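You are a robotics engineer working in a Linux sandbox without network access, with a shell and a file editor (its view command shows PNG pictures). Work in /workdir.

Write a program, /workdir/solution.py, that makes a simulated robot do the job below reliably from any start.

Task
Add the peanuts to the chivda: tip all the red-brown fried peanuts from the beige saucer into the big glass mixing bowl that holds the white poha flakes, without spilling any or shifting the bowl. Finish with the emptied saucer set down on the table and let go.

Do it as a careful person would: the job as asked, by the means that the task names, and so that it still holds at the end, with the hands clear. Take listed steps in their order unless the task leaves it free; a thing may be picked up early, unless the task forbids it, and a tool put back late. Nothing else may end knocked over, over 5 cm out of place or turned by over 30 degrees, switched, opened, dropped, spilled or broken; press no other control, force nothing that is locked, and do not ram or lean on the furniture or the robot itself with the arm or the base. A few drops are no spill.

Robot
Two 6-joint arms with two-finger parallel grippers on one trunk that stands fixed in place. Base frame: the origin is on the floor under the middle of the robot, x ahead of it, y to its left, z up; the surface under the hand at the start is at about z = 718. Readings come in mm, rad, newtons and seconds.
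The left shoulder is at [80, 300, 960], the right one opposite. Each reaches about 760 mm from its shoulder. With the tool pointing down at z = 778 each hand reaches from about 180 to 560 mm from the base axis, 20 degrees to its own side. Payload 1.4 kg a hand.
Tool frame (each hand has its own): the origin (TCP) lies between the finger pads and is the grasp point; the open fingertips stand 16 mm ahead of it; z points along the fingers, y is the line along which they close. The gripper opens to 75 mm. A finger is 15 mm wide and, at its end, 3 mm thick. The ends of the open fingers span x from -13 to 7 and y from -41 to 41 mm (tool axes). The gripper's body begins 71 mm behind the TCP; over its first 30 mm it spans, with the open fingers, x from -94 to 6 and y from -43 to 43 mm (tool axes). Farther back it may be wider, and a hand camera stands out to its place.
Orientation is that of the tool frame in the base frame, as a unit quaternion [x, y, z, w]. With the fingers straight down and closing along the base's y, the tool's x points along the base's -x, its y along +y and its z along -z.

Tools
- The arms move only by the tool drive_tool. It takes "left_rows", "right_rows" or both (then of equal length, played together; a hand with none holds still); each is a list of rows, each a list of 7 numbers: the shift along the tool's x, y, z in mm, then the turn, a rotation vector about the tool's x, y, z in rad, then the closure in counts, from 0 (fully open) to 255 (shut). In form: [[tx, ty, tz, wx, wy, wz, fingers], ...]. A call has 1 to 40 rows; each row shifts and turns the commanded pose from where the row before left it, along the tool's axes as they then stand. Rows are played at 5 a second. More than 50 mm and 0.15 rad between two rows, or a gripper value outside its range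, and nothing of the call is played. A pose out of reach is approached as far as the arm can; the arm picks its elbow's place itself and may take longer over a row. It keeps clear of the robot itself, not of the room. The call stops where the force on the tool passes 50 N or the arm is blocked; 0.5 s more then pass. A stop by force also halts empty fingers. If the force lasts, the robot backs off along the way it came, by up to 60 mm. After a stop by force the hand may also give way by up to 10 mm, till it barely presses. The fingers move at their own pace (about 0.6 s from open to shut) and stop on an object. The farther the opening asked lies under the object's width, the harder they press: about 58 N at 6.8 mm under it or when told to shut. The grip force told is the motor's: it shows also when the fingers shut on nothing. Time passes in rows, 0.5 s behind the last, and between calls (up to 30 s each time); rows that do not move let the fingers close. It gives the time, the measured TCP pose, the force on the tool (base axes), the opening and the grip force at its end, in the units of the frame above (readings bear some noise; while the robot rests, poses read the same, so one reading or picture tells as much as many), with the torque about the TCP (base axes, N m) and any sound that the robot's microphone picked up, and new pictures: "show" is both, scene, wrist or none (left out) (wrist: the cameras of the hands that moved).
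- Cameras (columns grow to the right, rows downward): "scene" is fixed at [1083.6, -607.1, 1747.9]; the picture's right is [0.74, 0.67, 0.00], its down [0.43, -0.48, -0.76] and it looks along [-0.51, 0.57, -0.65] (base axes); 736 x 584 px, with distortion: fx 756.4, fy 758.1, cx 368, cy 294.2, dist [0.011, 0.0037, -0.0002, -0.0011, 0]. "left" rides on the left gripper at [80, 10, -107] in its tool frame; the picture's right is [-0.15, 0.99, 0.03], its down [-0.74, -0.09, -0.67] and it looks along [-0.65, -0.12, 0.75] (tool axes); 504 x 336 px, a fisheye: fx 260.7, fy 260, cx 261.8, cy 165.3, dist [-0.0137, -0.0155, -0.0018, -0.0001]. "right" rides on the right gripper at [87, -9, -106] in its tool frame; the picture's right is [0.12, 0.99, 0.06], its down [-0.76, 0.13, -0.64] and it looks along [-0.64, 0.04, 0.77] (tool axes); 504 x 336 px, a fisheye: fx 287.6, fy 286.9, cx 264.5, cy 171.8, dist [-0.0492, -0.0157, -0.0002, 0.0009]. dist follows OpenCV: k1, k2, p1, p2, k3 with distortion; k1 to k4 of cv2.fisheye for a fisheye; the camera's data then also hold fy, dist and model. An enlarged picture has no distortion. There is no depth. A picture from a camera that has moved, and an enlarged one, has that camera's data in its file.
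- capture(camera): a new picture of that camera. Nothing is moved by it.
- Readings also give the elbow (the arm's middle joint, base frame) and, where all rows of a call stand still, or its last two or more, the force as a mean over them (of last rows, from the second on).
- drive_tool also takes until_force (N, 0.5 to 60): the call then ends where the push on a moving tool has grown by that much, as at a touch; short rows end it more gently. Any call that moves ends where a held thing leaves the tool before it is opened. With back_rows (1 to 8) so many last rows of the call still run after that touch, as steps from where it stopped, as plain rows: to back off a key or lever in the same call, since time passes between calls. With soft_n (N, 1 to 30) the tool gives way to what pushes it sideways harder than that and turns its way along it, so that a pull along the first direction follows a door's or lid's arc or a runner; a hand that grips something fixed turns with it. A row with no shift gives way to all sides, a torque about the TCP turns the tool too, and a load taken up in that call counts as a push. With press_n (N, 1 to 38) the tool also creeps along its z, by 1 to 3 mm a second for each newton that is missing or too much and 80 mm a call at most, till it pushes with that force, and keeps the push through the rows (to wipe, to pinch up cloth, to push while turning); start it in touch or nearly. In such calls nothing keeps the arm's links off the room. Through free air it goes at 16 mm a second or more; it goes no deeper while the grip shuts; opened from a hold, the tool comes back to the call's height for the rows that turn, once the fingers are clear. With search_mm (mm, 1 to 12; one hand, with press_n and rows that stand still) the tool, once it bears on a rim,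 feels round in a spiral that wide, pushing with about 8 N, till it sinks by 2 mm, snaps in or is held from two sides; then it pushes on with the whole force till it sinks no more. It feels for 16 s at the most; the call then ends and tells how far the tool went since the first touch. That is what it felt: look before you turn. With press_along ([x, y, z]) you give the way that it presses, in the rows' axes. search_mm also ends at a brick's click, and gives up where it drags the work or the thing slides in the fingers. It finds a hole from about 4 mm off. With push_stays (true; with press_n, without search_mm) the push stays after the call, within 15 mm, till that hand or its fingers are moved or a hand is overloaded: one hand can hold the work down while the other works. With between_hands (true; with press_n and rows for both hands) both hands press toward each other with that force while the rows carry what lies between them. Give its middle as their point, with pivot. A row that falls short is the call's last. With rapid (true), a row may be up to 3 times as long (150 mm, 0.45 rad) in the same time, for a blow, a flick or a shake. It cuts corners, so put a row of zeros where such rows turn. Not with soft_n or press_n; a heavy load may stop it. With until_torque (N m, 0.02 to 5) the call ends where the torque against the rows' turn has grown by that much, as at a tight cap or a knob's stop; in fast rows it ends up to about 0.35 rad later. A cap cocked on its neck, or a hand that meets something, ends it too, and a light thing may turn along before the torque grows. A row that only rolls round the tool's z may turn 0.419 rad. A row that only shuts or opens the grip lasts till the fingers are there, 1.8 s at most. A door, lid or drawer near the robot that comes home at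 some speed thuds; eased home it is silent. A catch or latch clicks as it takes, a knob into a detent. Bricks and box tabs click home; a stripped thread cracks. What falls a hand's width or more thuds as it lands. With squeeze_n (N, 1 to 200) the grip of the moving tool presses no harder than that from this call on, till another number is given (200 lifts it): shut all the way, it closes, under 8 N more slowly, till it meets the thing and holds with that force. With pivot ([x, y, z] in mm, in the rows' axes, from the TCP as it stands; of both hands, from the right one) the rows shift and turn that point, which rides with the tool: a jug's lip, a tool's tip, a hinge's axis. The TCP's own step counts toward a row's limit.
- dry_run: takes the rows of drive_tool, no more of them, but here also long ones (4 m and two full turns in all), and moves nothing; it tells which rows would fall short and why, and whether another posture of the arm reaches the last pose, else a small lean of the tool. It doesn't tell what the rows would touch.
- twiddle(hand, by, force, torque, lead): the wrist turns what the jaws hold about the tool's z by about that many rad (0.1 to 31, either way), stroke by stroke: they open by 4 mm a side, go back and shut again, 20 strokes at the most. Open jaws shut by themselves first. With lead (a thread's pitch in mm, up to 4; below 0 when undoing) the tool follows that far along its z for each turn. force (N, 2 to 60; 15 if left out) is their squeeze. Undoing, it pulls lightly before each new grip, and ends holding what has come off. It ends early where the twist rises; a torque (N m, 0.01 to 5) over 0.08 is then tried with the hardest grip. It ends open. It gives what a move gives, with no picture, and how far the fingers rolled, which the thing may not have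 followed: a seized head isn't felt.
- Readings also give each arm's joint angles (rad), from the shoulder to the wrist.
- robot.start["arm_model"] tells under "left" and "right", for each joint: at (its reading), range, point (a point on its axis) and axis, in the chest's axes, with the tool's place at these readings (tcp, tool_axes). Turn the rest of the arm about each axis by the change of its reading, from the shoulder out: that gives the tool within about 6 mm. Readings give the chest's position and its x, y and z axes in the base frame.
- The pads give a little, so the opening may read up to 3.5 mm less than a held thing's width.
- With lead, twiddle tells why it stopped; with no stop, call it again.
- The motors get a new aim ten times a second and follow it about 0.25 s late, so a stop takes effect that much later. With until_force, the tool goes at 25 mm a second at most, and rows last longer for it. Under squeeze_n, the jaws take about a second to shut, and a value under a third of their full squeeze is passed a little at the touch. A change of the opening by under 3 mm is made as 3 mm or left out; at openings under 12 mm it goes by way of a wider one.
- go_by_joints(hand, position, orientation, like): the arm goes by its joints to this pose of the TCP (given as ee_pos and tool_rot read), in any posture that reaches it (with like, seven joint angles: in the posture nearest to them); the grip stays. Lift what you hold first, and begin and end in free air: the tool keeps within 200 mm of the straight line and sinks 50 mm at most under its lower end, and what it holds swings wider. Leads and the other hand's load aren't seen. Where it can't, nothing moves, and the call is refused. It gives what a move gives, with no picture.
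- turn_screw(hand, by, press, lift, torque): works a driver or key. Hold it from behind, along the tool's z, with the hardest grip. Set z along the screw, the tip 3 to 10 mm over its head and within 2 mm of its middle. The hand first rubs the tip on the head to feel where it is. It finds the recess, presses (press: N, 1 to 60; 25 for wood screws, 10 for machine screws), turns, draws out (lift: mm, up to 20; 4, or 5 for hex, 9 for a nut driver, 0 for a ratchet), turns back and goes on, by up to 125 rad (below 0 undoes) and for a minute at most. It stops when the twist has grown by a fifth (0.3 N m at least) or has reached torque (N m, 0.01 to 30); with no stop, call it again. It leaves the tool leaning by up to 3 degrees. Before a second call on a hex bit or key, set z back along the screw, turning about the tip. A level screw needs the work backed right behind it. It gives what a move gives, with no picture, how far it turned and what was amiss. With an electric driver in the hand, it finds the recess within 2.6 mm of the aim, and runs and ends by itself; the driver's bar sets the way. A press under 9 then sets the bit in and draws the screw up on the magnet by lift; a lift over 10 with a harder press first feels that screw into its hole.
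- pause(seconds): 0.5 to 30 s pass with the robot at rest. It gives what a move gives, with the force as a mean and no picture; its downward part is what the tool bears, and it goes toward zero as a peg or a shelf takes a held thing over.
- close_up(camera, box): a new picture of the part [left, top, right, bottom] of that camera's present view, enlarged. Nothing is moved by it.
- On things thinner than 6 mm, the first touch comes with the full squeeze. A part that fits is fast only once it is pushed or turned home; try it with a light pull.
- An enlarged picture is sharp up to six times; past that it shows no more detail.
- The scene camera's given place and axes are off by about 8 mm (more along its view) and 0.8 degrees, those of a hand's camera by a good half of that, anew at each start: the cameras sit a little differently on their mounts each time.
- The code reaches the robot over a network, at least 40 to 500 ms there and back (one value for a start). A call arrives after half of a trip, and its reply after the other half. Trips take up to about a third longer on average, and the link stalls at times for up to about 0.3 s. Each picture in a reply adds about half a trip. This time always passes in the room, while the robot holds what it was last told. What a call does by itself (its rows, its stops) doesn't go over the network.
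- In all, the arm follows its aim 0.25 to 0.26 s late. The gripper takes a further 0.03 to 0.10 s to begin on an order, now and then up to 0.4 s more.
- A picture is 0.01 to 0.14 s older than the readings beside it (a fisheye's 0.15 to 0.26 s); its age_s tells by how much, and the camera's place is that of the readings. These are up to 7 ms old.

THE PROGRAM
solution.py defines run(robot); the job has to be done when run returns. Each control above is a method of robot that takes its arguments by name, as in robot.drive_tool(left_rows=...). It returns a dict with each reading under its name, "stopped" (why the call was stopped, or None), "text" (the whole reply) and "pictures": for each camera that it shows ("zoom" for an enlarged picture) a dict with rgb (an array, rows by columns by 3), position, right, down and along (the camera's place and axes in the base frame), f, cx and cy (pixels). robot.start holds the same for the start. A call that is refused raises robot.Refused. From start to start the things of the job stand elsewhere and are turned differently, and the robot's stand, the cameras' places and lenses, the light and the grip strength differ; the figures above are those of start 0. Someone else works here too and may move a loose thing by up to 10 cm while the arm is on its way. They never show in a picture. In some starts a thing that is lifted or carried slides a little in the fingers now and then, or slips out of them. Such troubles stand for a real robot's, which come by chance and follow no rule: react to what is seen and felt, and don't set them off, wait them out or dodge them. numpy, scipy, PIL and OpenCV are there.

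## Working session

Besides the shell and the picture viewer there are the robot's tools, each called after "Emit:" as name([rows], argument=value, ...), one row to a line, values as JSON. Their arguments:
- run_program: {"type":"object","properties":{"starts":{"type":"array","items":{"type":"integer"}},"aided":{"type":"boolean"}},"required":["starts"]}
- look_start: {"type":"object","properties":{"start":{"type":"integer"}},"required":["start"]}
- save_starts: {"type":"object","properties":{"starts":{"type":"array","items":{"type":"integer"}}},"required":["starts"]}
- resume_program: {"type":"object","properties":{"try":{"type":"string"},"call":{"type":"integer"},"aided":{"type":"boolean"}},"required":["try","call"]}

Start 0 reads:
t: 0.0
left_ee_pos: [396.9, 302.8, 886.6]
left_tool_rot: [-0.001, 1.0, 0.003, 0.0]
left_contact_force: [-0.7, 0.1, 0.6]
left_ft_torque: [-0.01, -0.02, 0.01]
left_opening: 74.9
left_gripper_force: 0.0
left_joint angles: [-0.005, 0.464, 0.0, 1.625, 1.052, 1.576, -0.003]
left_elbow: [198.1, 301.1, 1195.8]
right_ee_pos: [398.6, -299.9, 885.3]
right_tool_rot: [-0.004, 1.0, -0.003, 0.004]
right_contact_force: [-0.1, 0.2, 0.0]
right_ft_torque: [0.0, -0.02, 0.01]
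right_opening: 74.9
right_gripper_force: 0.1
right_joint angles: [0.005, 0.464, 0.0, 1.628, 1.042, 1.578, -0.005]
right_elbow: [197.9, -299.0, 1196.0]
chest position: [0.0, 0.0, 960.0]
chest axes: [[1.0, 0.0, 0.0], [0.0, 1.0, 0.0], [0.0, 0.0, 1.0]]
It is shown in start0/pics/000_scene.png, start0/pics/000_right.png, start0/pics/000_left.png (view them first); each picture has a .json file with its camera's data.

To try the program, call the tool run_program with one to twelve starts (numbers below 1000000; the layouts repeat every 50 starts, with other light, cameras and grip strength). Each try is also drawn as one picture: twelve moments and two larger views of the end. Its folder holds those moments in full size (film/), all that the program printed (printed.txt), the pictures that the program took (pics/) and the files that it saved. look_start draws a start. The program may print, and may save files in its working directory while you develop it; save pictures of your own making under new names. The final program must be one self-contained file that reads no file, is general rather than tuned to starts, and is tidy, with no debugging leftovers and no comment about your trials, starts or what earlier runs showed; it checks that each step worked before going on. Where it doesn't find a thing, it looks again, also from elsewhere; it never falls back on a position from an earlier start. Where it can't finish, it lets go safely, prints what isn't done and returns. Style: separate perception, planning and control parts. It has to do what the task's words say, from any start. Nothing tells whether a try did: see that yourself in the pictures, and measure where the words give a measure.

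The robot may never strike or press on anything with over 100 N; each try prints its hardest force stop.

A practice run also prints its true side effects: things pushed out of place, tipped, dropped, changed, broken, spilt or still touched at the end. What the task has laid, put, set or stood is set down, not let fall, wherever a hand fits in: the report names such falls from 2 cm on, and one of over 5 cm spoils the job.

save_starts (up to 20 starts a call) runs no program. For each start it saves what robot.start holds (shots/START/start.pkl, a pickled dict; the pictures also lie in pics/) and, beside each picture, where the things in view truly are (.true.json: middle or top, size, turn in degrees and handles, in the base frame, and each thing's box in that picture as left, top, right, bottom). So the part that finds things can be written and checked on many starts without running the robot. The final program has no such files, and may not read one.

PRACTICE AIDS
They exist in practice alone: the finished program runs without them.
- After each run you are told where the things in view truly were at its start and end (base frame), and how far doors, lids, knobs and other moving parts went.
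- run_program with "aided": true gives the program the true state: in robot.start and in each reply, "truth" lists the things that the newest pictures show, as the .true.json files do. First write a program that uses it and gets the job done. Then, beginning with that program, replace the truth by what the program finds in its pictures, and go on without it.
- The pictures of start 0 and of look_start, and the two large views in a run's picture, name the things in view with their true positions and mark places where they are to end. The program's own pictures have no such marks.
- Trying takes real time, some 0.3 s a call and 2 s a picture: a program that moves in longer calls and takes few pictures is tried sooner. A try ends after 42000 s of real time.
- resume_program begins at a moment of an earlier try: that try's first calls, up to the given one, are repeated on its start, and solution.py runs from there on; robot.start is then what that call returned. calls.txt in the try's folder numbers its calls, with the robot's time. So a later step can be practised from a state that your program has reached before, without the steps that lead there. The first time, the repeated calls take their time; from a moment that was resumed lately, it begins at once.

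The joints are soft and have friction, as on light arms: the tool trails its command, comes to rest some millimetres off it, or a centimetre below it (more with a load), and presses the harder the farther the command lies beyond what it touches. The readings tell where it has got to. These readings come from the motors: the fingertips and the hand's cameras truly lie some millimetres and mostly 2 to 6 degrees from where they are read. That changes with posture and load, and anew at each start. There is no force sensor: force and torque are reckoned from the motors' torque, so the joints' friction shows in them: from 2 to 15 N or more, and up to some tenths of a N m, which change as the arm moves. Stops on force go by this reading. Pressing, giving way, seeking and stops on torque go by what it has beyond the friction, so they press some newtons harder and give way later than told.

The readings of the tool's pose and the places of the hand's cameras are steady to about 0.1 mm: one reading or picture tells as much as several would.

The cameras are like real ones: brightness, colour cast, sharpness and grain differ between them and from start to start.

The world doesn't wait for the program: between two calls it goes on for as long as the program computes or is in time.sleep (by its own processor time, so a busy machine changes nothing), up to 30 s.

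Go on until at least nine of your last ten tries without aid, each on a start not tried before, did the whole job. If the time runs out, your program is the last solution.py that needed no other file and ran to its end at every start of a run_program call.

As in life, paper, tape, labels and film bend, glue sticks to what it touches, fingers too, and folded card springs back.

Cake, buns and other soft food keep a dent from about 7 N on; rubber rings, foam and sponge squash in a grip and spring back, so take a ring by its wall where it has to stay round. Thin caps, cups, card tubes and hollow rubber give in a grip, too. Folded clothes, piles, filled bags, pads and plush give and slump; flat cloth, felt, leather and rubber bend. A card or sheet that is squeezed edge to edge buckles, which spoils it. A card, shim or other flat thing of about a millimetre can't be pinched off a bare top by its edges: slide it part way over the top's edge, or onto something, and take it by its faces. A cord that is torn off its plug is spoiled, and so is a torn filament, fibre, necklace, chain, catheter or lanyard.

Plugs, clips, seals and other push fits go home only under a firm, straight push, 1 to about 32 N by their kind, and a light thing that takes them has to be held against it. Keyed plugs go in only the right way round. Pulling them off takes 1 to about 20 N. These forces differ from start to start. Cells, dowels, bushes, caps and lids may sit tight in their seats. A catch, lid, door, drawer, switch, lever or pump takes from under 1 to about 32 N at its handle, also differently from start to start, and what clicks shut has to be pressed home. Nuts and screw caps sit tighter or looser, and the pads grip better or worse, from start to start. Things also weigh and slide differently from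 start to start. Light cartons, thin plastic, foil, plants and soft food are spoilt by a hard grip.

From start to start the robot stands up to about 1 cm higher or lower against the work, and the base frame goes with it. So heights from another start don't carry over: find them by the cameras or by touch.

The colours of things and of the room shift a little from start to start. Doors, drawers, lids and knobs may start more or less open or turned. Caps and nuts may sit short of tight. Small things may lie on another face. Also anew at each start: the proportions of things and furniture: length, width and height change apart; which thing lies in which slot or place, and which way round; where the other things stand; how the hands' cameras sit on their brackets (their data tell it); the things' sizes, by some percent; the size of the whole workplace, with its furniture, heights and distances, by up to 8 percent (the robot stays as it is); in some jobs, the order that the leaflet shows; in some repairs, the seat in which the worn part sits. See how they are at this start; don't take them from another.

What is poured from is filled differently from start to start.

```bash
cd /workdir; ls -laR . | head -50; cat start0/pics/*.json; nproc; python3 -c "import cv2,scipy,numpy;print(cv2.__version__,scipy.__version__,numpy.__version__)"; pip list 2>/dev/null
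```

```text
.:
total 16
drwxr-xr-x  4 agent agent 4096 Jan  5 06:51 .
drwxr-xr-x 22 root  root  4096 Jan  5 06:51 ..
drwxr-xr-x  2 agent agent 4096 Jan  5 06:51 pics
drwxr-xr-x  3 agent agent 4096 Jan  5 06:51 start0

./pics:
total 8
drwxr-xr-x 2 agent agent 4096 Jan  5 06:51 .
drwxr-xr-x 4 agent agent 4096 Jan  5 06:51 ..

./start0:
total 12
drwxr-xr-x 3 agent agent 4096 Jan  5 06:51 .
drwxr-xr-x 4 agent agent 4096 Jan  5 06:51 ..
drwxr-xr-x 2 agent agent 4096 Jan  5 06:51 pics

./start0/pics:
total 1200
drwxr-xr-x 2 agent agent   4096 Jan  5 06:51 .
drwxr-xr-x 3 agent agent   4096 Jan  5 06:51 ..
-rw-r--r-- 1 agent agent    275 Jan  1  1970 000_left.json
-rw-r--r-- 1 agent agent 239466 Jan  1  1970 000_left.png
-rw-r--r-- 1 agent agent    273 Jan  1  1970 000_right.json
-rw-r--r-- 1 agent agent 237891 Jan  1  1970 000_right.png
-rw-r--r-- 1 agent agent    274 Jan  1  1970 000_scene.json
-rw-r--r-- 1 agent agent 722339 Jan  1  1970 000_scene.png
{"position": [317.8, 311.7, 991.8], "right": [0.1495, 0.9884, -0.0271], "down": [0.7405, -0.0937, 0.6654], "along": [0.6551, -0.1195, -0.746], "f": 260.7, "cx": 261.8, "cy": 165.3, "fy": 260.0, "dist": [-0.0137, -0.0155, -0.0018, -0.0001], "model": "fisheye", "age_s": 0.211}{"position": [311.6, -308.8, 990.2], "right": [-0.1308, 0.9894, -0.0639], "down": [0.7527, 0.141, 0.6431], "along": [0.6452, 0.036, -0.7631], "f": 287.6, "cx": 264.5, "cy": 171.8, "fy": 286.9, "dist": [-0.0492, -0.0157, -0.0002, 0.0009], "model": "fisheye", "age_s": 0.174}{"position": [1083.6, -607.1, 1747.9], "right": [0.7445, 0.6676, 0.0], "down": [0.4324, -0.4821, -0.762], "along": [-0.5087, 0.5673, -0.6476], "f": 756.4, "cx": 368.0, "cy": 294.2, "fy": 758.1, "dist": [0.011, 0.0037, -0.0002, -0.0011, 0], "model": "radial", "age_s": 0.093}2
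4.12.0 1.16.1 2.3.5
```

View /workdir/start0/pics/000_scene.png

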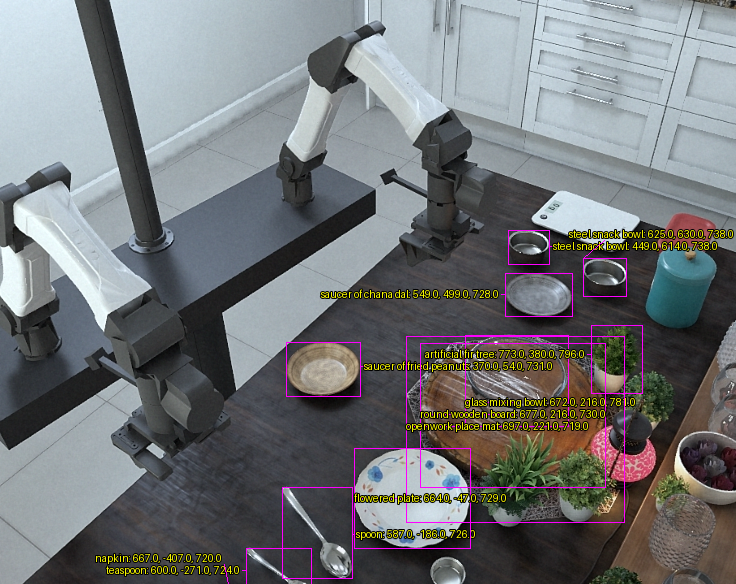

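View /workdir/start0/pics/000_right.png

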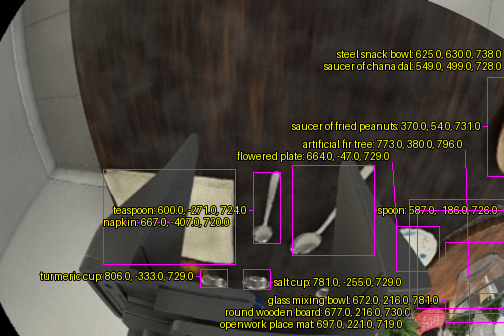

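View /workdir/start0/pics/000_left.png

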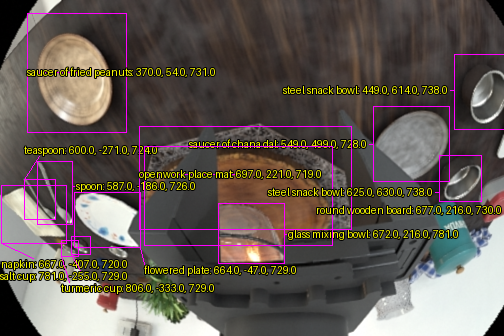

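Emit:
save_starts(starts=[0,1,2,3,4,5,6,7,8,9,10,11,12,13,14,15,16,17,18,19])

```text
shots/0: start.pkl, pics/000_scene.true.json, pics/000_right.true.json, pics/000_left.true.json
shots/1: start.pkl, pics/000_scene.true.json, pics/000_right.true.json, pics/000_left.true.json
shots/2: start.pkl, pics/000_scene.true.json, pics/000_right.true.json, pics/000_left.true.json
shots/3: start.pkl, pics/000_scene.true.json, pics/000_right.true.json, pics/000_left.true.json
shots/4: start.pkl, pics/000_scene.true.json, pics/000_right.true.json, pics/000_left.true.json
shots/5: start.pkl, pics/000_scene.true.json, pics/000_right.true.json, pics/000_left.true.json
shots/6: start.pkl, pics/000_scene.true.json, pics/000_right.true.json, pics/000_left.true.json
shots/7: start.pkl, pics/000_scene.true.json, pics/000_right.true.json, pics/000_left.true.json
shots/8: start.pkl, pics/000_scene.true.json, pics/000_right.true.json, pics/000_left.true.json
shots/9: start.pkl, pics/000_scene.true.json, pics/000_right.true.json, pics/000_left.true.json
shots/10: start.pkl, pics/000_scene.true.json, pics/000_right.true.json, pics/000_left.true.json
shots/11: start.pkl, pics/000_scene.true.json, pics/000_right.true.json, pics/000_left.true.json
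shots/12: start.pkl, pics/000_scene.true.json, pics/000_right.true.json, pics/000_left.true.json
shots/13: start.pkl, pics/000_scene.true.json, pics/000_right.true.json, pics/000_left.true.json
shots/14: start.pkl, pics/000_scene.true.json, pics/000_right.true.json, pics/000_left.true.json
shots/15: start.pkl, pics/000_scene.true.json, pics/000_right.true.json, pics/000_left.true.json
shots/16: start.pkl, pics/000_scene.true.json, pics/000_right.true.json, pics/000_left.true.json
shots/17: start.pkl, pics/000_scene.true.json, pics/000_right.true.json, pics/000_left.true.json
shots/18: start.pkl, pics/000_scene.true.json, pics/000_right.true.json, pics/000_left.true.json
shots/19: start.pkl, pics/000_scene.true.json, pics/000_right.true.json, pics/000_left.true.json
```

```bash
cd /workdir; ls shots/0 shots/0/pics; cat shots/0/pics/000_scene.true.json; python3 -c "
import pickle
s=pickle.load(open('shots/0/start.pkl','rb'))
for k,v in s.items():
    if k=='pictures':
        for c,p in v.items(): print(c,{a:(b if a!='rgb' else b.shape) for a,b in p.items()})
    else: print(k,repr(v))
"
```

```text
shots/0:
pics
start.pkl

shots/0/pics:
000_left.json
000_left.png
000_left.true.json
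000_right.json
000_right.png
000_right.true.json
000_scene.json
000_scene.png
000_scene.true.json
{"time_s": 0.0, "things": [{"name": "saucer of fried peanuts", "centre": [370.0, 54.0, 731.0], "size": [135.0, 135.0, 27.0], "yaw": 52.0, "tilt": 0, "foot_top_z": [718.0, 745.0], "box": [286, 342, 360, 396]}, {"name": "glass mixing bowl", "centre": [672.0, 216.0, 781.0], "size": [168.0, 168.0, 83.0], "yaw": 95.0, "tilt": 0, "foot_top_z": [740.0, 823.0], "box": [465, 335, 568, 426]}, {"name": "teaspoon", "centre": [600.0, -271.0, 724.0], "size": [136.0, 28.0, 13.0], "yaw": 2.0, "tilt": 0, "foot_top_z": [718.0, 731.0], "handles": [[581.0, -272.0, 724.0]], "box": [246, 548, 311, 590]}, {"name": "spoon", "centre": [587.0, -186.0, 726.0], "size": [191.0, 40.0, 16.0], "yaw": -14.0, "tilt": 0, "foot_top_z": [718.0, 734.0], "handles": [[561.0, -180.0, 726.0]], "box": [282, 487, 352, 578]}, {"name": "saucer of chana dal", "centre": [549.0, 499.0, 728.0], "size": [135.0, 135.0, 21.0], "yaw": -84.0, "tilt": 0, "foot_top_z": [718.0, 739.0], "box": [505, 273, 572, 316]}, {"name": "napkin", "centre": [667.0, -407.0, 720.0], "corners": [[773.0, -491.0, 718.0], [749.0, -303.0, 721.0], [560.0, -324.0, 718.0], [585.0, -511.0, 718.0]], "top_z": 728.0, "own_corners": [[560.0, -324.0, 718.0], [561.0, -330.0, 720.0], [567.0, -327.0, 721.0], [570.0, -324.0, 722.0]], "lies_open": 0.26, "box": [228, 584, 242, 590]}, {"name": "round wooden board", "centre": [677.0, 216.0, 730.0], "size": [320.0, 308.0, 21.0], "yaw": -83.0, "tilt": 0, "foot_top_z": [719.0, 740.0], "box": [420, 343, 605, 487]}, {"name": "steel snack bowl", "centre": [449.0, 614.0, 738.0], "size": [88.0, 88.0, 39.0], "yaw": -131.0, "tilt": 0, "foot_top_z": [718.0, 757.0], "box": [508, 230, 549, 264]}, {"name": "openwork place mat", "centre":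 [697.0, 221.0, 719.0], "size": [406.0, 393.0, 1.0], "yaw": -83.0, "tilt": 0, "foot_top_z": [718.0, 719.0], "box": [406, 336, 624, 522]}, {"name": "flowered plate", "centre": [664.0, -47.0, 729.0], "size": [180.0, 178.0, 23.0], "yaw": -55.0, "tilt": 0, "foot_top_z": [718.0, 740.0], "box": [354, 448, 470, 548]}, {"name": "artificial fir tree", "centre": [773.0, 380.0, 796.0], "size": [81.0, 84.0, 153.0], "yaw": -83.0, "tilt": 0, "foot_top_z": [719.0, 872.0], "box": [591, 325, 642, 393]}, {"name": "salt cup", "centre": [781.0, -255.0, 729.0], "size": [50.0, 50.0, 21.0], "yaw": -53.0, "tilt": 0, "foot_top_z": [718.0, 739.0]}, {"name": "steel snack bowl", "centre": [625.0, 630.0, 738.0], "size": [88.0, 88.0, 39.0], "yaw": -50.0, "tilt": 0, "foot_top_z": [718.0, 757.0], "box": [583, 258, 626, 296]}, {"name": "turmeric cup", "centre": [806.0, -333.0, 729.0], "size": [50.0, 50.0, 21.0], "yaw": -102.0, "tilt": 0, "foot_top_z": [718.0, 739.0]}]}stopped None
text 't: 0.0\nleft_ee_pos: [396.9, 302.8, 886.6]\nleft_tool_rot: [-0.001, 1.0, 0.003, 0.0]\nleft_contact_force: [-0.7, 0.1, 0.6]\nleft_ft_torque: [-0.01, -0.02, 0.01]\nleft_opening: 74.9\nleft_gripper_force: 0.0\nleft_joint angles: [-0.005, 0.464, 0.0, 1.625, 1.052, 1.576, -0.003]\nleft_elbow: [198.1, 301.1, 1195.8]\nright_ee_pos: [398.6, -299.9, 885.3]\nright_tool_rot: [-0.004, 1.0, -0.003, 0.004]\nright_contact_force: [-0.1, 0.2, 0.0]\nright_ft_torque: [0.0, -0.02, 0.01]\nright_opening: 74.9\nright_gripper_force: 0.1\nright_joint angles: [0.005, 0.464, 0.0, 1.628, 1.042, 1.578, -0.005]\nright_elbow: [197.9, -299.0, 1196.0]\nchest position: [0.0, 0.0, 960.0]\nchest axes: [[1.0, 0.0, 0.0], [0.0, 1.0, 0.0], [0.0, 0.0, 1.0]]'
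t 0.0
left_ee_pos [396.9, 302.8, 886.6]
left_tool_rot [-0.001, 1.0, 0.003, 0.0]
left_contact_force [-0.7, 0.1, 0.6]
left_ft_torque [-0.01, -0.02, 0.01]
left_opening 74.9
left_gripper_force 0.0
left_joint angles [-0.005, 0.464, 0.0, 1.625, 1.052, 1.576, -0.003]
left_elbow [198.1, 301.1, 1195.8]
right_ee_pos [398.6, -299.9, 885.3]
right_tool_rot [-0.004, 1.0, -0.003, 0.004]
right_contact_force [-0.1, 0.2, 0.0]
right_ft_torque [0.0, -0.02, 0.01]
right_opening 74.9
right_gripper_force 0.1
right_joint angles [0.005, 0.464, 0.0, 1.628, 1.042, 1.578, -0.005]
right_elbow [197.9, -299.0, 1196.0]
chest position [0.0, 0.0, 960.0]
chest axes [[1.0, 0.0, 0.0], [0.0, 1.0, 0.0], [0.0, 0.0, 1.0]]
scene {'position': array([1083.6, -607.1, 1747.9]), 'right': array([0.7445, 0.6676, 0.    ]), 'down': array([ 0.4324, -0.4821, -0.762 ]), 'along': array([-0.5087,  0.5673, -0.6476]), 'f': 756.4, 'cx': 368.0, 'cy': 294.2, 'fy': 758.1, 'dist': array([ 0.011 ,  0.0037, -0.0002, -0.0011,  0.    ]), 'model': 'radial', 'age_s': 0.093, 'rgb': (584, 736, 3)}
right {'position': array([ 311.6, -308.8,  990.2]), 'right': array([-0.1308,  0.9894, -0.0639]), 'down': array([0.7527, 0.141 , 0.6431]), 'along': array([ 0.6452,  0.036 , -0.7631]), 'f': 287.6, 'cx': 264.5, 'cy': 171.8, 'fy': 286.9, 'dist': array([-0.0492, -0.0157, -0.0002,  0.0009]), 'model': 'fisheye', 'age_s': 0.174, 'rgb': (336, 504, 3)}
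left {'position': array([317.8, 311.7, 991.8]), 'right': array([ 0.1495,  0.9884, -0.0271]), 'down': array([ 0.7405, -0.0937,  0.6654]), 'along': array([ 0.6551, -0.1195, -0.746 ]), 'f': 260.7, 'cx': 261.8, 'cy': 165.3, 'fy': 260.0, 'dist': array([-0.0137, -0.0155, -0.0018, -0.0001]), 'model': 'fisheye', 'age_s': 0.211, 'rgb': (336, 504, 3)}
arm_model {'left': {'at': [-0.00506, 0.46426, 0.0, 1.62455, 1.05208, 1.57656, -0.00384], 'range': [[-2.58309, 3.01942], [-1.53589, 2.05949], [0.0, 0.0], [0.03491, 3.05433], [-1.53589, 1.53589], [0.03491, 3.10669], [-2.05949, 2.05949]], 'point': [[60.0, 300.0, -40.9], [80.0, 300.1, 0.0], [80.0, 300.1, 0.0], [198.2, 300.7, 236.1], [440.8, 301.9, 166.9], [480.3, 302.1, 92.9], [440.8, 302.1, 57.6]], 'axis': [[0.0, 0.0, -1.0], [-0.005, 1.0, 0.0], [0.0, 0.0, 0.0], [-0.005, 1.0, 0.0], [-0.005, 1.0, 0.0], [1.0, 0.005, 0.0007], [-0.0007, -0.0058, 1.0]], 'slides': [False, False, False, False, False, False, False], 'tcp': [396.9, 302.8, -73.4], 'tool_axes': [[-1.0, -0.0013, -0.0007], [-0.0013, 1.0, 0.0058], [0.0007, 0.0058, -1.0]]}, 'right': {'at': [0.00436, 0.46461, 0.0, 1.62752, 1.04179, 1.57778, -0.00471], 'range': [[-2.58309, 3.01942], [-1.53589, 2.05949], [0.0, 0.0], [0.03491, 3.05433], [-1.53589, 1.53589], [0.03491, 3.10669], [-2.05949, 2.05949]], 'point': [[60.0, -300.0, -40.9], [80.0, -299.9, 0.0], [80.0, -299.9, 0.0], [198.3, -299.4, 236.0], [440.6, -298.3, 166.0], [480.7, -298.1, 92.3], [441.4, -298.6, 56.7]], 'axis': [[0.0, 0.0, 1.0], [-0.0044, 1.0, 0.0], [0.0, 0.0, 0.0], [-0.0044, 1.0, 0.0], [-0.0044, 1.0, 0.0], [-1.0, -0.0044, -0.0076], [0.0076, -0.007, -0.9999]], 'slides': [False, False, False, False, False, False, False], 'tcp': [398.5, -299.9, -74.6], 'tool_axes': [[-0.9999, -0.0091, -0.0076], [-0.0091, 0.9999, -0.0071], [0.0076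, -0.007, -0.9999]]}}
```

Emit:
save_starts(starts=[20,21,22,23,24,25,26,27,28,29,30,31,32,33,34,35,36,37,38,39])

```text
shots/20: start.pkl, pics/000_scene.true.json, pics/000_right.true.json, pics/000_left.true.json
shots/21: start.pkl, pics/000_scene.true.json, pics/000_right.true.json, pics/000_left.true.json
shots/22: start.pkl, pics/000_scene.true.json, pics/000_right.true.json, pics/000_left.true.json
shots/23: start.pkl, pics/000_scene.true.json, pics/000_right.true.json, pics/000_left.true.json
shots/24: start.pkl, pics/000_scene.true.json, pics/000_right.true.json, pics/000_left.true.json
shots/25: start.pkl, pics/000_scene.true.json, pics/000_right.true.json, pics/000_left.true.json
shots/26: start.pkl, pics/000_scene.true.json, pics/000_right.true.json, pics/000_left.true.json
shots/27: start.pkl, pics/000_scene.true.json, pics/000_right.true.json, pics/000_left.true.json
shots/28: start.pkl, pics/000_scene.true.json, pics/000_right.true.json, pics/000_left.true.json
shots/29: start.pkl, pics/000_scene.true.json, pics/000_right.true.json, pics/000_left.true.json
shots/30: start.pkl, pics/000_scene.true.json, pics/000_right.true.json, pics/000_left.true.json
shots/31: start.pkl, pics/000_scene.true.json, pics/000_right.true.json, pics/000_left.true.json
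shots/32: start.pkl, pics/000_scene.true.json, pics/000_right.true.json, pics/000_left.true.json
shots/33: start.pkl, pics/000_scene.true.json, pics/000_right.true.json, pics/000_left.true.json
shots/34: start.pkl, pics/000_scene.true.json, pics/000_right.true.json, pics/000_left.true.json
shots/35: start.pkl, pics/000_scene.true.json, pics/000_right.true.json, pics/000_left.true.json
shots/36: start.pkl, pics/000_scene.true.json, pics/000_right.true.json, pics/000_left.true.json
shots/37: start.pkl, pics/000_scene.true.json, pics/000_right.true.json, pics/000_left.true.json
shots/38: start.pkl, pics/000_scene.true.json, pics/000_right.true.json, pics/000_left.true.json
shots/39: start.pkl, pics/000_scene.true.json, pics/000_right.true.json, pics/000_left.true.json
```

View /workdir/shots/0/pics/000_scene.png

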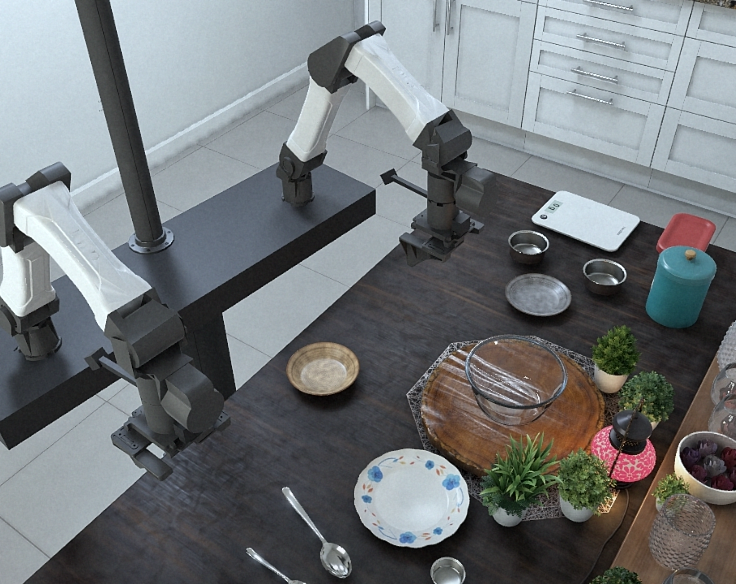

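```bash
cd /workdir; mkdir -p tmp; cat > tmp/mont.py <<'E'
import pickle,json,numpy as np,cv2
for s in range(40):
    st=pickle.load(open(f'shots/{s}/start.pkl','rb'))
    T={}
    for c in ['scene','left','right']:
        for t in json.load(open(f'shots/{s}/pics/000_{c}.true.json'))['things']: T[t['name']]=t
    a=T['saucer of fried peanuts'];b=T['glass mixing bowl'];c=T.get('saucer of chana dal',{})
    print(s,a['centre'],a['size'],a['foot_top_z'],'|',b['centre'],b['size'],b['foot_top_z'],'|',c.get('centre'),c.get('size'),st['pictures']['scene']['position'])
for k in range(0,2):
    ims=[cv2.imread(f'shots/{s}/pics/000_scene.png') for s in range(1+k*6,7+k*6)]
    ims=[cv2.resize(i,(660,524),interpolation=cv2.INTER_AREA) for i in ims]
    cv2.imwrite(f'tmp/m{k}.png',np.vstack([np.hstack(ims[:3]),np.hstack(ims[3:])]))
E
python3 tmp/mont.py
```

```text
0 [370.0, 54.0, 731.0] [135.0, 135.0, 27.0] [718.0, 745.0] | [672.0, 216.0, 781.0] [168.0, 168.0, 83.0] [740.0, 823.0] | [549.0, 499.0, 728.0] [135.0, 135.0, 21.0] [1083.6 -607.1 1747.9]
1 [370.0, -30.0, 815.0] [150.0, 150.0, 30.0] [800.0, 830.0] | [700.0, 130.0, 871.0] [186.0, 186.0, 92.0] [825.0, 917.0] | [533.0, 453.0, 812.0] [150.0, 150.0, 23.0] [ 304.6 -466.7 1714.7]
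2 [357.0, -258.0, 785.0] [137.0, 137.0, 27.0] [772.0, 799.0] | [724.0, 80.0, 837.0] [171.0, 171.0, 84.0] [795.0, 880.0] | [612.0, 375.0, 782.0] [137.0, 137.0, 21.0] [  69.9 -588.3 1522.7]
3 [419.0, -180.0, 741.0] [136.0, 136.0, 27.0] [727.0, 754.0] | [709.0, 58.0, 791.0] [169.0, 169.0, 83.0] [749.0, 833.0] | [552.0, 365.0, 738.0] [136.0, 136.0, 21.0] [1056.4  385.6 1381. ]
4 [368.0, -110.0, 823.0] [149.0, 149.0, 30.0] [808.0, 838.0] | [708.0, 60.0, 879.0] [185.0, 185.0, 91.0] [833.0, 924.0] | [579.0, 415.0, 820.0] [149.0, 149.0, 23.0] [1039.6  372.9 1544.4]
5 [378.0, -117.0, 712.0] [131.0, 131.0, 26.0] [698.0, 725.0] | [720.0, 155.0, 760.0] [164.0, 164.0, 81.0] [720.0, 801.0] | [609.0, 439.0, 709.0] [131.0, 131.0, 21.0] [1030.6 -362.6 1431.3]
6 [398.0, 160.0, 868.0] [151.0, 151.0, 30.0] [853.0, 883.0] | [803.0, 219.0, 925.0] [189.0, 189.0, 93.0] [879.0, 972.0] | [613.0, 572.0, 865.0] [151.0, 151.0, 24.0] [1164.7   48.8 1698.4]
7 [334.0, 61.0, 749.0] [136.0, 136.0, 27.0] [735.0, 763.0] | [645.0, 145.0, 800.0] [170.0, 170.0, 84.0] [758.0, 842.0] | [520.0, 419.0, 746.0] [136.0, 136.0, 21.0] [ 767.7 -409.5 1582.2]
8 [339.0, -93.0, 749.0] [136.0, 136.0, 27.0] [735.0, 763.0] | [721.0, 66.0, 800.0] [170.0, 170.0, 84.0] [758.0, 842.0] | [578.0, 369.0, 746.0] [136.0, 136.0, 21.0] [1056.3  729.7 1725.9]
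9 [384.0, -10.0, 810.0] [146.0, 146.0, 29.0] [796.0, 825.0] | [808.0, 204.0, 865.0] [182.0, 182.0, 90.0] [820.0, 910.0] | [705.0, 527.0, 807.0] [146.0, 146.0, 23.0] [ -17.7  465.7 1544. ]
10 [414.0, -81.0, 862.0] [153.0, 153.0, 31.0] [847.0, 877.0] | [818.0, 256.0, 920.0] [190.0, 190.0, 94.0] [873.0, 967.0] | [702.0, 595.0, 859.0] [153.0, 153.0, 24.0] [ -62.2  630.  1999.3]
11 [475.0, -119.0, 824.0] [152.0, 152.0, 30.0] [809.0, 839.0] | [795.0, 140.0, 880.0] [189.0, 189.0, 93.0] [834.0, 927.0] | [701.0, 500.0, 821.0] [152.0, 152.0, 24.0] [  85.4  599.2 1971.7]
12 [339.0, -152.0, 752.0] [136.0, 136.0, 27.0] [738.0, 766.0] | [677.0, 6.0, 803.0] [170.0, 170.0, 84.0] [761.0, 844.0] | [655.0, 338.0, 749.0] [136.0, 136.0, 21.0] [ 120.2  423.9 1614. ]
13 [371.0, -83.0, 753.0] [133.0, 133.0, 27.0] [740.0, 766.0] | [682.0, 178.0, 804.0] [166.0, 166.0, 82.0] [763.0, 845.0] | [538.0, 457.0, 750.0] [133.0, 133.0, 21.0] [1067.5 -107.6 1535.5]
14 [302.0, -230.0, 803.0] [147.0, 147.0, 29.0] [788.0, 818.0] | [714.0, 61.0, 858.0] [183.0, 183.0, 90.0] [813.0, 903.0] | [556.0, 406.0, 800.0] [147.0, 147.0, 23.0] [ 205.8  721.8 1982.4]
15 [338.0, -68.0, 783.0] [138.0, 138.0, 28.0] [769.0, 797.0] | [726.0, 164.0, 835.0] [172.0, 172.0, 85.0] [793.0, 878.0] | [560.0, 437.0, 780.0] [138.0, 138.0, 21.0] [ 952.3  475.5 1549.1]
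16 [351.0, -96.0, 741.0] [134.0, 134.0, 27.0] [728.0, 755.0] | [623.0, 42.0, 791.0] [167.0, 167.0, 82.0] [750.0, 832.0] | [518.0, 339.0, 738.0] [134.0, 134.0, 21.0] [ 114.3  358.6 1619.5]
17 [387.0, -37.0, 847.0] [149.0, 149.0, 30.0] [832.0, 862.0] | [763.0, 95.0, 904.0] [186.0, 186.0, 92.0] [858.0, 949.0] | [763.0, 426.0, 844.0] [149.0, 149.0, 23.0] [ 884.6  387.9 1724.6]
18 [332.0, -89.0, 823.0] [149.0, 149.0, 30.0] [808.0, 838.0] | [715.0, 70.0, 879.0] [185.0, 185.0, 91.0] [833.0, 924.0] | [569.0, 387.0, 819.0] [149.0, 149.0, 23.0] [ 600.4 -477.4 1735.6]
19 [402.0, 18.0, 778.0] [136.0, 136.0, 27.0] [764.0, 791.0] | [739.0, 174.0, 829.0] [169.0, 169.0, 83.0] [788.0, 871.0] | [611.0, 434.0, 775.0] [136.0, 136.0, 21.0] [1082.  -442.2 1410.5]
20 [380.0, -49.0, 784.0] [138.0, 138.0, 28.0] [770.0, 798.0] | [677.0, 19.0, 836.0] [173.0, 173.0, 85.0] [794.0, 879.0] | [546.0, 335.0, 781.0] [138.0, 138.0, 22.0] [ 998.1  239.9 1565.7]
21 [383.0, -148.0, 714.0] [131.0, 131.0, 26.0] [701.0, 728.0] | [716.0, 77.0, 763.0] [163.0, 163.0, 80.0] [723.0, 803.0] | [593.0, 337.0, 712.0] [131.0, 131.0, 20.0] [1057.3 -129.3 1505.8]
22 [348.0, -149.0, 760.0] [134.0, 134.0, 27.0] [746.0, 773.0] | [687.0, 138.0, 810.0] [167.0, 167.0, 82.0] [769.0, 852.0] | [528.0, 440.0, 757.0] [134.0, 134.0, 21.0] [ 789.4  632.1 1383.7]
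23 [332.0, -46.0, 840.0] [148.0, 148.0, 30.0] [826.0, 855.0] | [688.0, 68.0, 897.0] [184.0, 184.0, 91.0] [851.0, 942.0] | [583.0, 417.0, 837.0] [148.0, 148.0, 23.0] [ 179.8  450.6 1721.4]
24 [407.0, -9.0, 829.0] [151.0, 151.0, 30.0] [814.0, 844.0] | [704.0, 92.0, 885.0] [188.0, 188.0, 93.0] [839.0, 931.0] | [539.0, 401.0, 826.0] [151.0, 151.0, 24.0] [ 963.8 -229.1 1675.5]
25 [338.0, 55.0, 766.0] [138.0, 138.0, 28.0] [752.0, 780.0] | [663.0, 97.0, 818.0] [172.0, 172.0, 85.0] [775.0, 860.0] | [534.0, 378.0, 763.0] [138.0, 138.0, 22.0] [ 939.3  -19.  1645.3]
26 [391.0, -52.0, 828.0] [147.0, 147.0, 29.0] [813.0, 843.0] | [757.0, 130.0, 884.0] [184.0, 184.0, 90.0] [838.0, 929.0] | [563.0, 430.0, 825.0] [147.0, 147.0, 23.0] [1033.2 -476.3 1529.3]
27 [382.0, 29.0, 825.0] [146.0, 146.0, 29.0] [811.0, 840.0] | [779.0, 48.0, 880.0] [182.0, 182.0, 90.0] [836.0, 925.0] | [720.0, 387.0, 822.0] [146.0, 146.0, 23.0] [ 960.4 -841.9 1778.8]
28 [363.0, -40.0, 862.0] [151.0, 151.0, 30.0] [847.0, 878.0] | [793.0, 160.0, 920.0] [188.0, 188.0, 93.0] [874.0, 966.0] | [665.0, 488.0, 859.0] [151.0, 151.0, 24.0] [ 285.9  457.6 1802.7]
29 [334.0, -132.0, 771.0] [134.0, 134.0, 27.0] [757.0, 784.0] | [735.0, 18.0, 822.0] [167.0, 167.0, 82.0] [781.0, 863.0] | [644.0, 347.0, 768.0] [134.0, 134.0, 21.0] [ -10.1  583.4 1926.2]
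30 [347.0, -120.0, 729.0] [134.0, 134.0, 27.0] [716.0, 743.0] | [673.0, 118.0, 779.0] [167.0, 167.0, 82.0] [738.0, 821.0] | [530.0, 403.0, 726.0] [134.0, 134.0, 21.0] [ 862.7 -322.4 1586.1]
31 [312.0, -212.0, 743.0] [136.0, 136.0, 27.0] [729.0, 756.0] | [665.0, 36.0, 793.0] [169.0, 169.0, 83.0] [751.0, 835.0] | [519.0, 388.0, 740.0] [136.0, 136.0, 21.0] [1005.6  367.9 1408.6]
32 [461.0, -287.0, 861.0] [153.0, 153.0, 31.0] [846.0, 877.0] | [798.0, -175.0, 919.0] [190.0, 190.0, 94.0] [872.0, 966.0] | [689.0, 188.0, 858.0] [153.0, 153.0, 24.0] [ 979.2  331.7 1819.6]
33 [392.0, 36.0, 858.0] [148.0, 148.0, 30.0] [843.0, 873.0] | [804.0, 289.0, 915.0] [185.0, 185.0, 91.0] [869.0, 960.0] | [649.0, 612.0, 855.0] [148.0, 148.0, 23.0] [ 906.7  701.1 1553.8]
34 [43.0, -690.0, 856.0] [152.0, 152.0, 30.0] [840.0, 871.0] | [189.0, -988.0, 913.0] [189.0, 189.0, 93.0] [866.0, 960.0] | None None [ -243.6 -1083.9  2021.7]
35 [408.0, -58.0, 709.0] [131.0, 131.0, 26.0] [696.0, 722.0] | [728.0, 13.0, 757.0] [163.0, 163.0, 80.0] [717.0, 798.0] | [613.0, 287.0, 706.0] [131.0, 131.0, 20.0] [1040.6  143.8 1538.6]
36 [402.0, -68.0, 816.0] [147.0, 147.0, 29.0] [802.0, 831.0] | [787.0, 59.0, 872.0] [183.0, 183.0, 90.0] [827.0, 917.0] | [651.0, 370.0, 813.0] [147.0, 147.0, 23.0] [ 548.2 -537.6 1727. ]
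37 [405.0, -47.0, 736.0] [134.0, 134.0, 27.0] [722.0, 749.0] | [715.0, 158.0, 786.0] [168.0, 168.0, 83.0] [745.0, 827.0] | [659.0, 473.0, 733.0] [134.0, 134.0, 21.0] [ 947.2  545.6 1369.3]
38 [380.0, -249.0, 783.0] [137.0, 137.0, 27.0] [769.0, 796.0] | [702.0, 71.0, 835.0] [171.0, 171.0, 84.0] [793.0, 877.0] | [604.0, 357.0, 780.0] [137.0, 137.0, 21.0] [ 696.3  477.8 1644.6]
39 [429.0, -82.0, 820.0] [151.0, 151.0, 30.0] [805.0, 835.0] | [733.0, -6.0, 876.0] [188.0, 188.0, 93.0] [829.0, 922.0] | [595.0, 320.0, 816.0] [151.0, 151.0, 24.0] [ 427.2  478.8 1718.6]
```

View /workdir/tmp/m0.png

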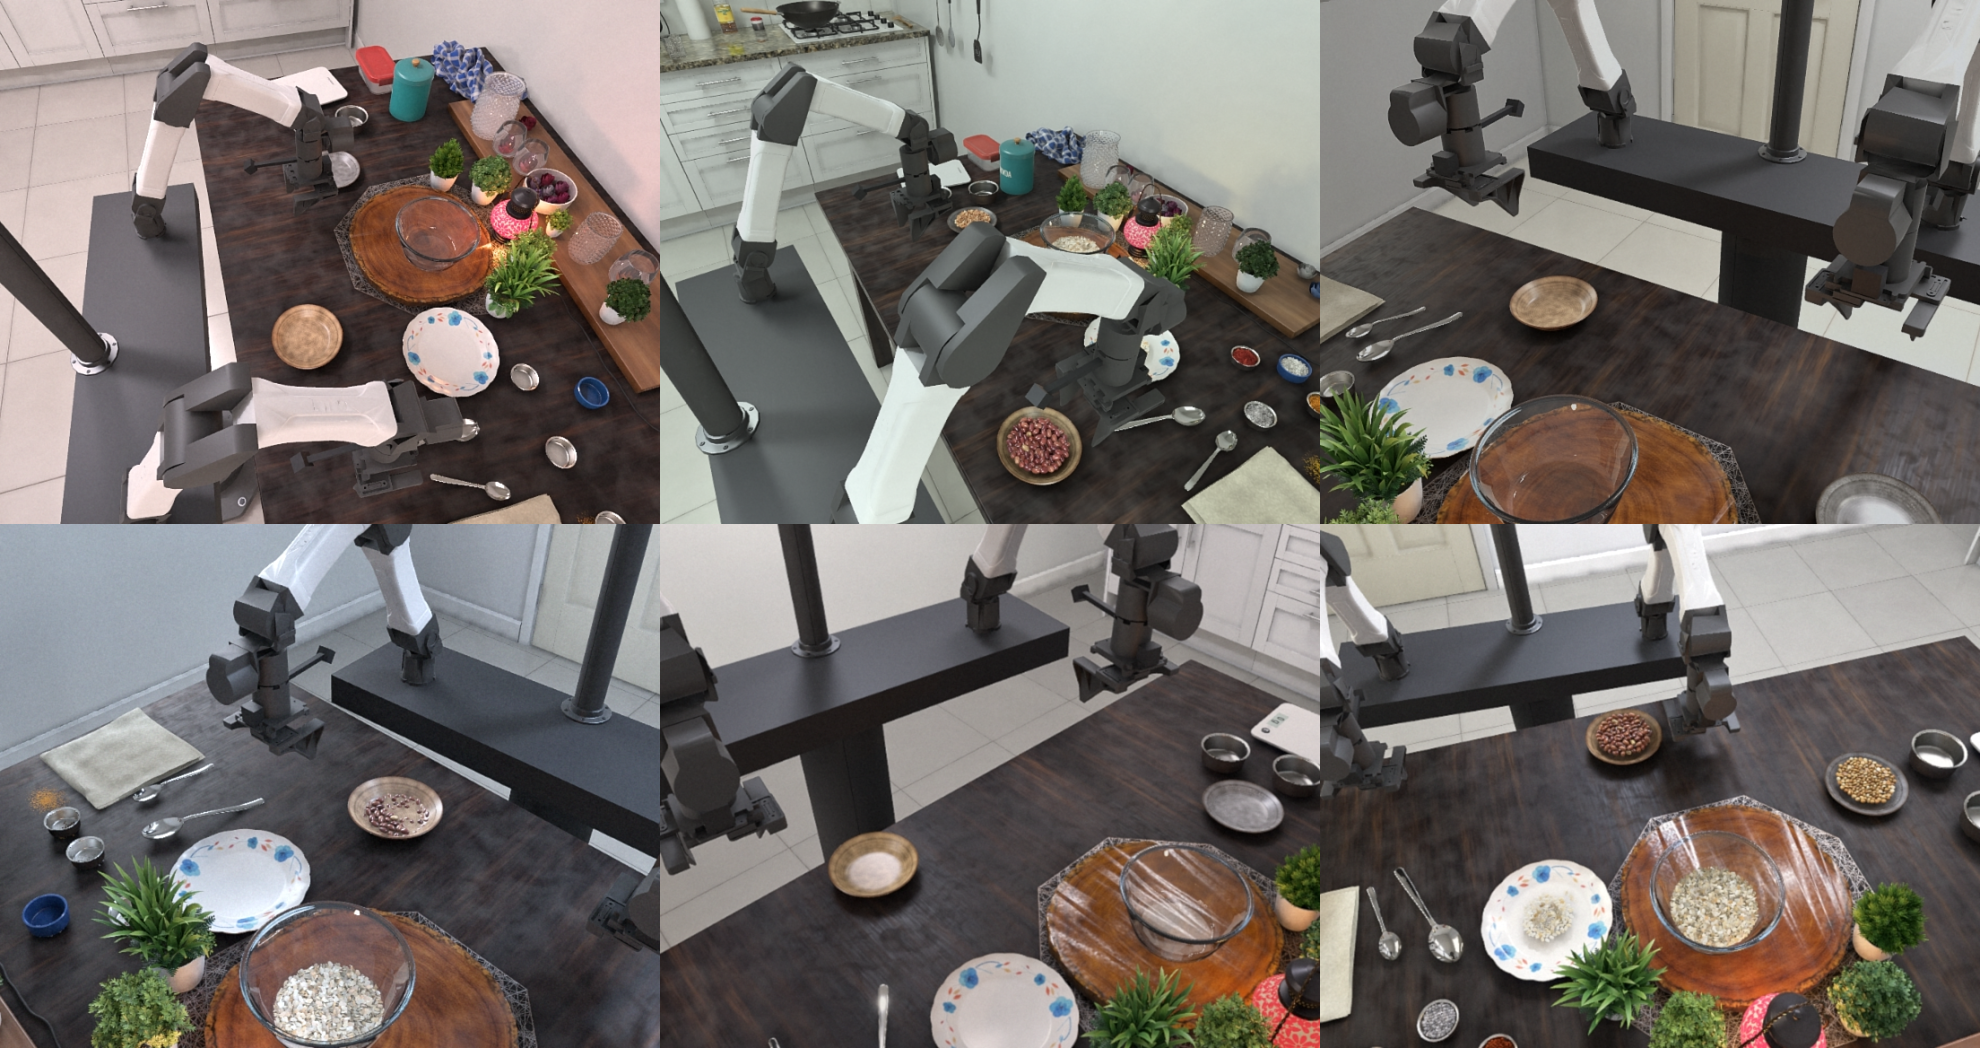

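Emit:
save_starts(starts=[40,41,42,43,44,45,46,47,48,49,50,51,52,53,54,55,84,134,82,100])

```text
shots/40: start.pkl, pics/000_scene.true.json, pics/000_right.true.json, pics/000_left.true.json
shots/41: start.pkl, pics/000_scene.true.json, pics/000_right.true.json, pics/000_left.true.json
shots/42: start.pkl, pics/000_scene.true.json, pics/000_right.true.json, pics/000_left.true.json
shots/43: start.pkl, pics/000_scene.true.json, pics/000_right.true.json, pics/000_left.true.json
shots/44: start.pkl, pics/000_scene.true.json, pics/000_right.true.json, pics/000_left.true.json
shots/45: start.pkl, pics/000_scene.true.json, pics/000_right.true.json, pics/000_left.true.json
shots/46: start.pkl, pics/000_scene.true.json, pics/000_right.true.json, pics/000_left.true.json
shots/47: start.pkl, pics/000_scene.true.json, pics/000_right.true.json, pics/000_left.true.json
shots/48: start.pkl, pics/000_scene.true.json, pics/000_right.true.json, pics/000_left.true.json
shots/49: start.pkl, pics/000_scene.true.json, pics/000_right.true.json, pics/000_left.true.json
shots/50: start.pkl, pics/000_scene.true.json, pics/000_right.true.json, pics/000_left.true.json
shots/51: start.pkl, pics/000_scene.true.json, pics/000_right.true.json, pics/000_left.true.json
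shots/52: start.pkl, pics/000_scene.true.json, pics/000_right.true.json, pics/000_left.true.json
shots/53: start.pkl, pics/000_scene.true.json, pics/000_right.true.json, pics/000_left.true.json
shots/54: start.pkl, pics/000_scene.true.json, pics/000_right.true.json, pics/000_left.true.json
shots/55: start.pkl, pics/000_scene.true.json, pics/000_right.true.json, pics/000_left.true.json
shots/84: start.pkl, pics/000_scene.true.json, pics/000_right.true.json, pics/000_left.true.json
shots/134: start.pkl, pics/000_scene.true.json, pics/000_right.true.json, pics/000_left.true.json
shots/82: start.pkl, pics/000_scene.true.json, pics/000_right.true.json, pics/000_left.true.json
shots/100: start.pkl, pics/000_scene.true.json, pics/000_right.true.json, pics/000_left.true.json
```

```bash
cd /workdir; cat > tmp/mont.py <<'E'
import pickle,json,numpy as np,cv2
for s in list(range(40,56))+[84,134,82,100,34,32]:
    st=pickle.load(open(f'shots/{s}/start.pkl','rb'))
    T={}
    for c in ['scene','left','right']:
        for t in json.load(open(f'shots/{s}/pics/000_{c}.true.json'))['things']: T[t['name']]=t
    a=T['saucer of fried peanuts'];b=T['glass mixing bowl'];c=T.get('saucer of chana dal',{})
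    print(s,a['centre'],a['size'],a['foot_top_z'],'|',b['centre'],b['size'],b['foot_top_z'],'|',st['left_ee_pos'],st['right_ee_pos'],st['pictures']['scene']['position'])
ims=[cv2.imread(f'shots/{s}/pics/000_scene.png') for s in [34,84,134,50,100,32]]
ims=[cv2.resize(i,(660,524),interpolation=cv2.INTER_AREA) for i in ims]
cv2.imwrite(f'tmp/m0.png',np.vstack([np.hstack(ims[:3]),np.hstack(ims[3:])]))
E
python3 tmp/mont.py
```

```text
40 [388.0, -46.0, 755.0] [134.0, 134.0, 27.0] [742.0, 768.0] | [676.0, 143.0, 806.0] [167.0, 167.0, 82.0] [765.0, 847.0] | [396.3, 301.7, 885.5] [397.5, -302.9, 884.1] [ 981.3 -122.5 1579. ]
41 [447.0, 45.0, 737.0] [134.0, 134.0, 27.0] [724.0, 750.0] | [709.0, 195.0, 787.0] [167.0, 167.0, 82.0] [746.0, 828.0] | [396.3, 300.1, 892.2] [401.6, -299.1, 890.2] [1074.9 -693.6 1690.4]
42 [441.0, -260.0, 840.0] [152.0, 152.0, 30.0] [824.0, 855.0] | [734.0, 25.0, 896.0] [189.0, 189.0, 93.0] [850.0, 943.0] | [397.8, 299.2, 884.3] [393.4, -297.7, 884.2] [ 970.3  631.  1376.5]
43 [334.0, -208.0, 804.0] [145.0, 145.0, 29.0] [790.0, 819.0] | [714.0, 28.0, 858.0] [181.0, 181.0, 89.0] [814.0, 903.0] | [396.5, 297.2, 884.5] [398.0, -303.1, 884.1] [ 204.6  407.1 1733.4]
44 [412.0, -135.0, 823.0] [149.0, 149.0, 30.0] [808.0, 838.0] | [684.0, 114.0, 879.0] [186.0, 186.0, 91.0] [833.0, 925.0] | [399.2, 299.4, 885.2] [393.8, -303.1, 884.4] [ 968.3 -172.3 1685.6]
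45 [359.0, -54.0, 831.0] [153.0, 153.0, 31.0] [815.0, 846.0] | [773.0, 107.0, 887.0] [191.0, 191.0, 94.0] [840.0, 934.0] | [397.0, 300.9, 885.0] [395.5, -299.5, 884.1] [ 994.  -415.2 1651. ]
46 [364.0, -184.0, 771.0] [134.0, 134.0, 27.0] [758.0, 784.0] | [634.0, 66.0, 822.0] [167.0, 167.0, 82.0] [781.0, 863.0] | [399.4, 299.6, 885.2] [396.9, -302.7, 884.3] [ 713.1  447.1 1593.2]
47 [351.0, -155.0, 838.0] [151.0, 151.0, 30.0] [823.0, 853.0] | [765.0, 183.0, 895.0] [188.0, 188.0, 93.0] [848.0, 941.0] | [396.8, 299.1, 885.1] [397.1, -301.0, 884.5] [1228.9  736.3 1756.4]
48 [354.0, -95.0, 751.0] [137.0, 137.0, 27.0] [737.0, 765.0] | [721.0, 113.0, 802.0] [170.0, 170.0, 84.0] [760.0, 844.0] | [398.4, 299.8, 885.5] [396.4, -302.7, 884.2] [ 858.1  418.  1598.2]
49 [420.0, 65.0, 885.0] [153.0, 153.0, 31.0] [870.0, 900.0] | [804.0, 308.0, 943.0] [190.0, 190.0, 94.0] [896.0, 990.0] | [236.6, 462.6, 1034.7] [306.0, -297.4, 884.7] [-106.1  500.7 1723.1]
50 [370.0, 54.0, 731.0] [135.0, 135.0, 27.0] [718.0, 745.0] | [672.0, 216.0, 781.0] [168.0, 168.0, 83.0] [740.0, 823.0] | [396.9, 302.9, 886.7] [398.4, -299.9, 885.3] [ 944.2  261.1 1584.4]
51 [370.0, -30.0, 815.0] [150.0, 150.0, 30.0] [800.0, 830.0] | [700.0, 130.0, 871.0] [186.0, 186.0, 92.0] [825.0, 917.0] | [396.9, 297.2, 885.9] [397.1, -303.1, 884.5] [ 770.6  519.1 1627. ]
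52 [357.0, -258.0, 785.0] [137.0, 137.0, 27.0] [772.0, 799.0] | [724.0, 80.0, 837.0] [171.0, 171.0, 84.0] [795.0, 880.0] | [397.0, 297.6, 884.9] [397.3, -301.1, 884.1] [ 957.4  332.  1617.7]
53 [419.0, -180.0, 741.0] [136.0, 136.0, 27.0] [727.0, 754.0] | [709.0, 58.0, 791.0] [169.0, 169.0, 83.0] [749.0, 833.0] | [392.8, 297.9, 892.4] [396.1, -299.6, 884.2] [ 132.7  428.4 1554.9]
54 [368.0, -110.0, 823.0] [149.0, 149.0, 30.0] [808.0, 838.0] | [708.0, 60.0, 879.0] [185.0, 185.0, 91.0] [833.0, 924.0] | [397.7, 301.8, 885.0] [397.3, -298.5, 884.0] [1031.8  621.7 1897.1]
55 [378.0, -117.0, 712.0] [131.0, 131.0, 26.0] [698.0, 725.0] | [720.0, 155.0, 760.0] [164.0, 164.0, 81.0] [720.0, 801.0] | [397.6, 298.8, 885.7] [392.7, -303.0, 884.4] [1056.  -417.1 1349.4]
84 [43.0, -690.0, 856.0] [152.0, 152.0, 30.0] [840.0, 871.0] | [189.0, -988.0, 913.0] [189.0, 189.0, 93.0] [866.0, 960.0] | [397.7, 302.6, 886.1] [397.7, -298.6, 884.3] [ -264.6 -1207.6  1907.1]
134 [43.0, -690.0, 856.0] [152.0, 152.0, 30.0] [840.0, 871.0] | [189.0, -988.0, 913.0] [189.0, 189.0, 93.0] [866.0, 960.0] | [397.1, 300.1, 885.6] [397.7, -298.5, 884.1] [ -392.6 -1177.3  1850.6]
82 [461.0, -287.0, 861.0] [153.0, 153.0, 31.0] [846.0, 877.0] | [798.0, -175.0, 919.0] [190.0, 190.0, 94.0] [872.0, 966.0] | [396.7, 299.7, 885.3] [305.6, -302.2, 884.4] [1154.8  328.1 1690.9]
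100 [370.0, 54.0, 731.0] [135.0, 135.0, 27.0] [718.0, 745.0] | [672.0, 216.0, 781.0] [168.0, 168.0, 83.0] [740.0, 823.0] | [396.6, 299.9, 884.9] [397.6, -301.7, 884.6] [ 662.  -483.6 1603.2]
34 [43.0, -690.0, 856.0] [152.0, 152.0, 30.0] [840.0, 871.0] | [189.0, -988.0, 913.0] [189.0, 189.0, 93.0] [866.0, 960.0] | [397.0, 300.0, 885.9] [398.0, -302.3, 884.7] [ -243.6 -1083.9  2021.7]
32 [461.0, -287.0, 861.0] [153.0, 153.0, 31.0] [846.0, 877.0] | [798.0, -175.0, 919.0] [190.0, 190.0, 94.0] [872.0, 966.0] | [396.9, 299.9, 885.3] [306.0, -300.7, 884.4] [ 979.2  331.7 1819.6]
```

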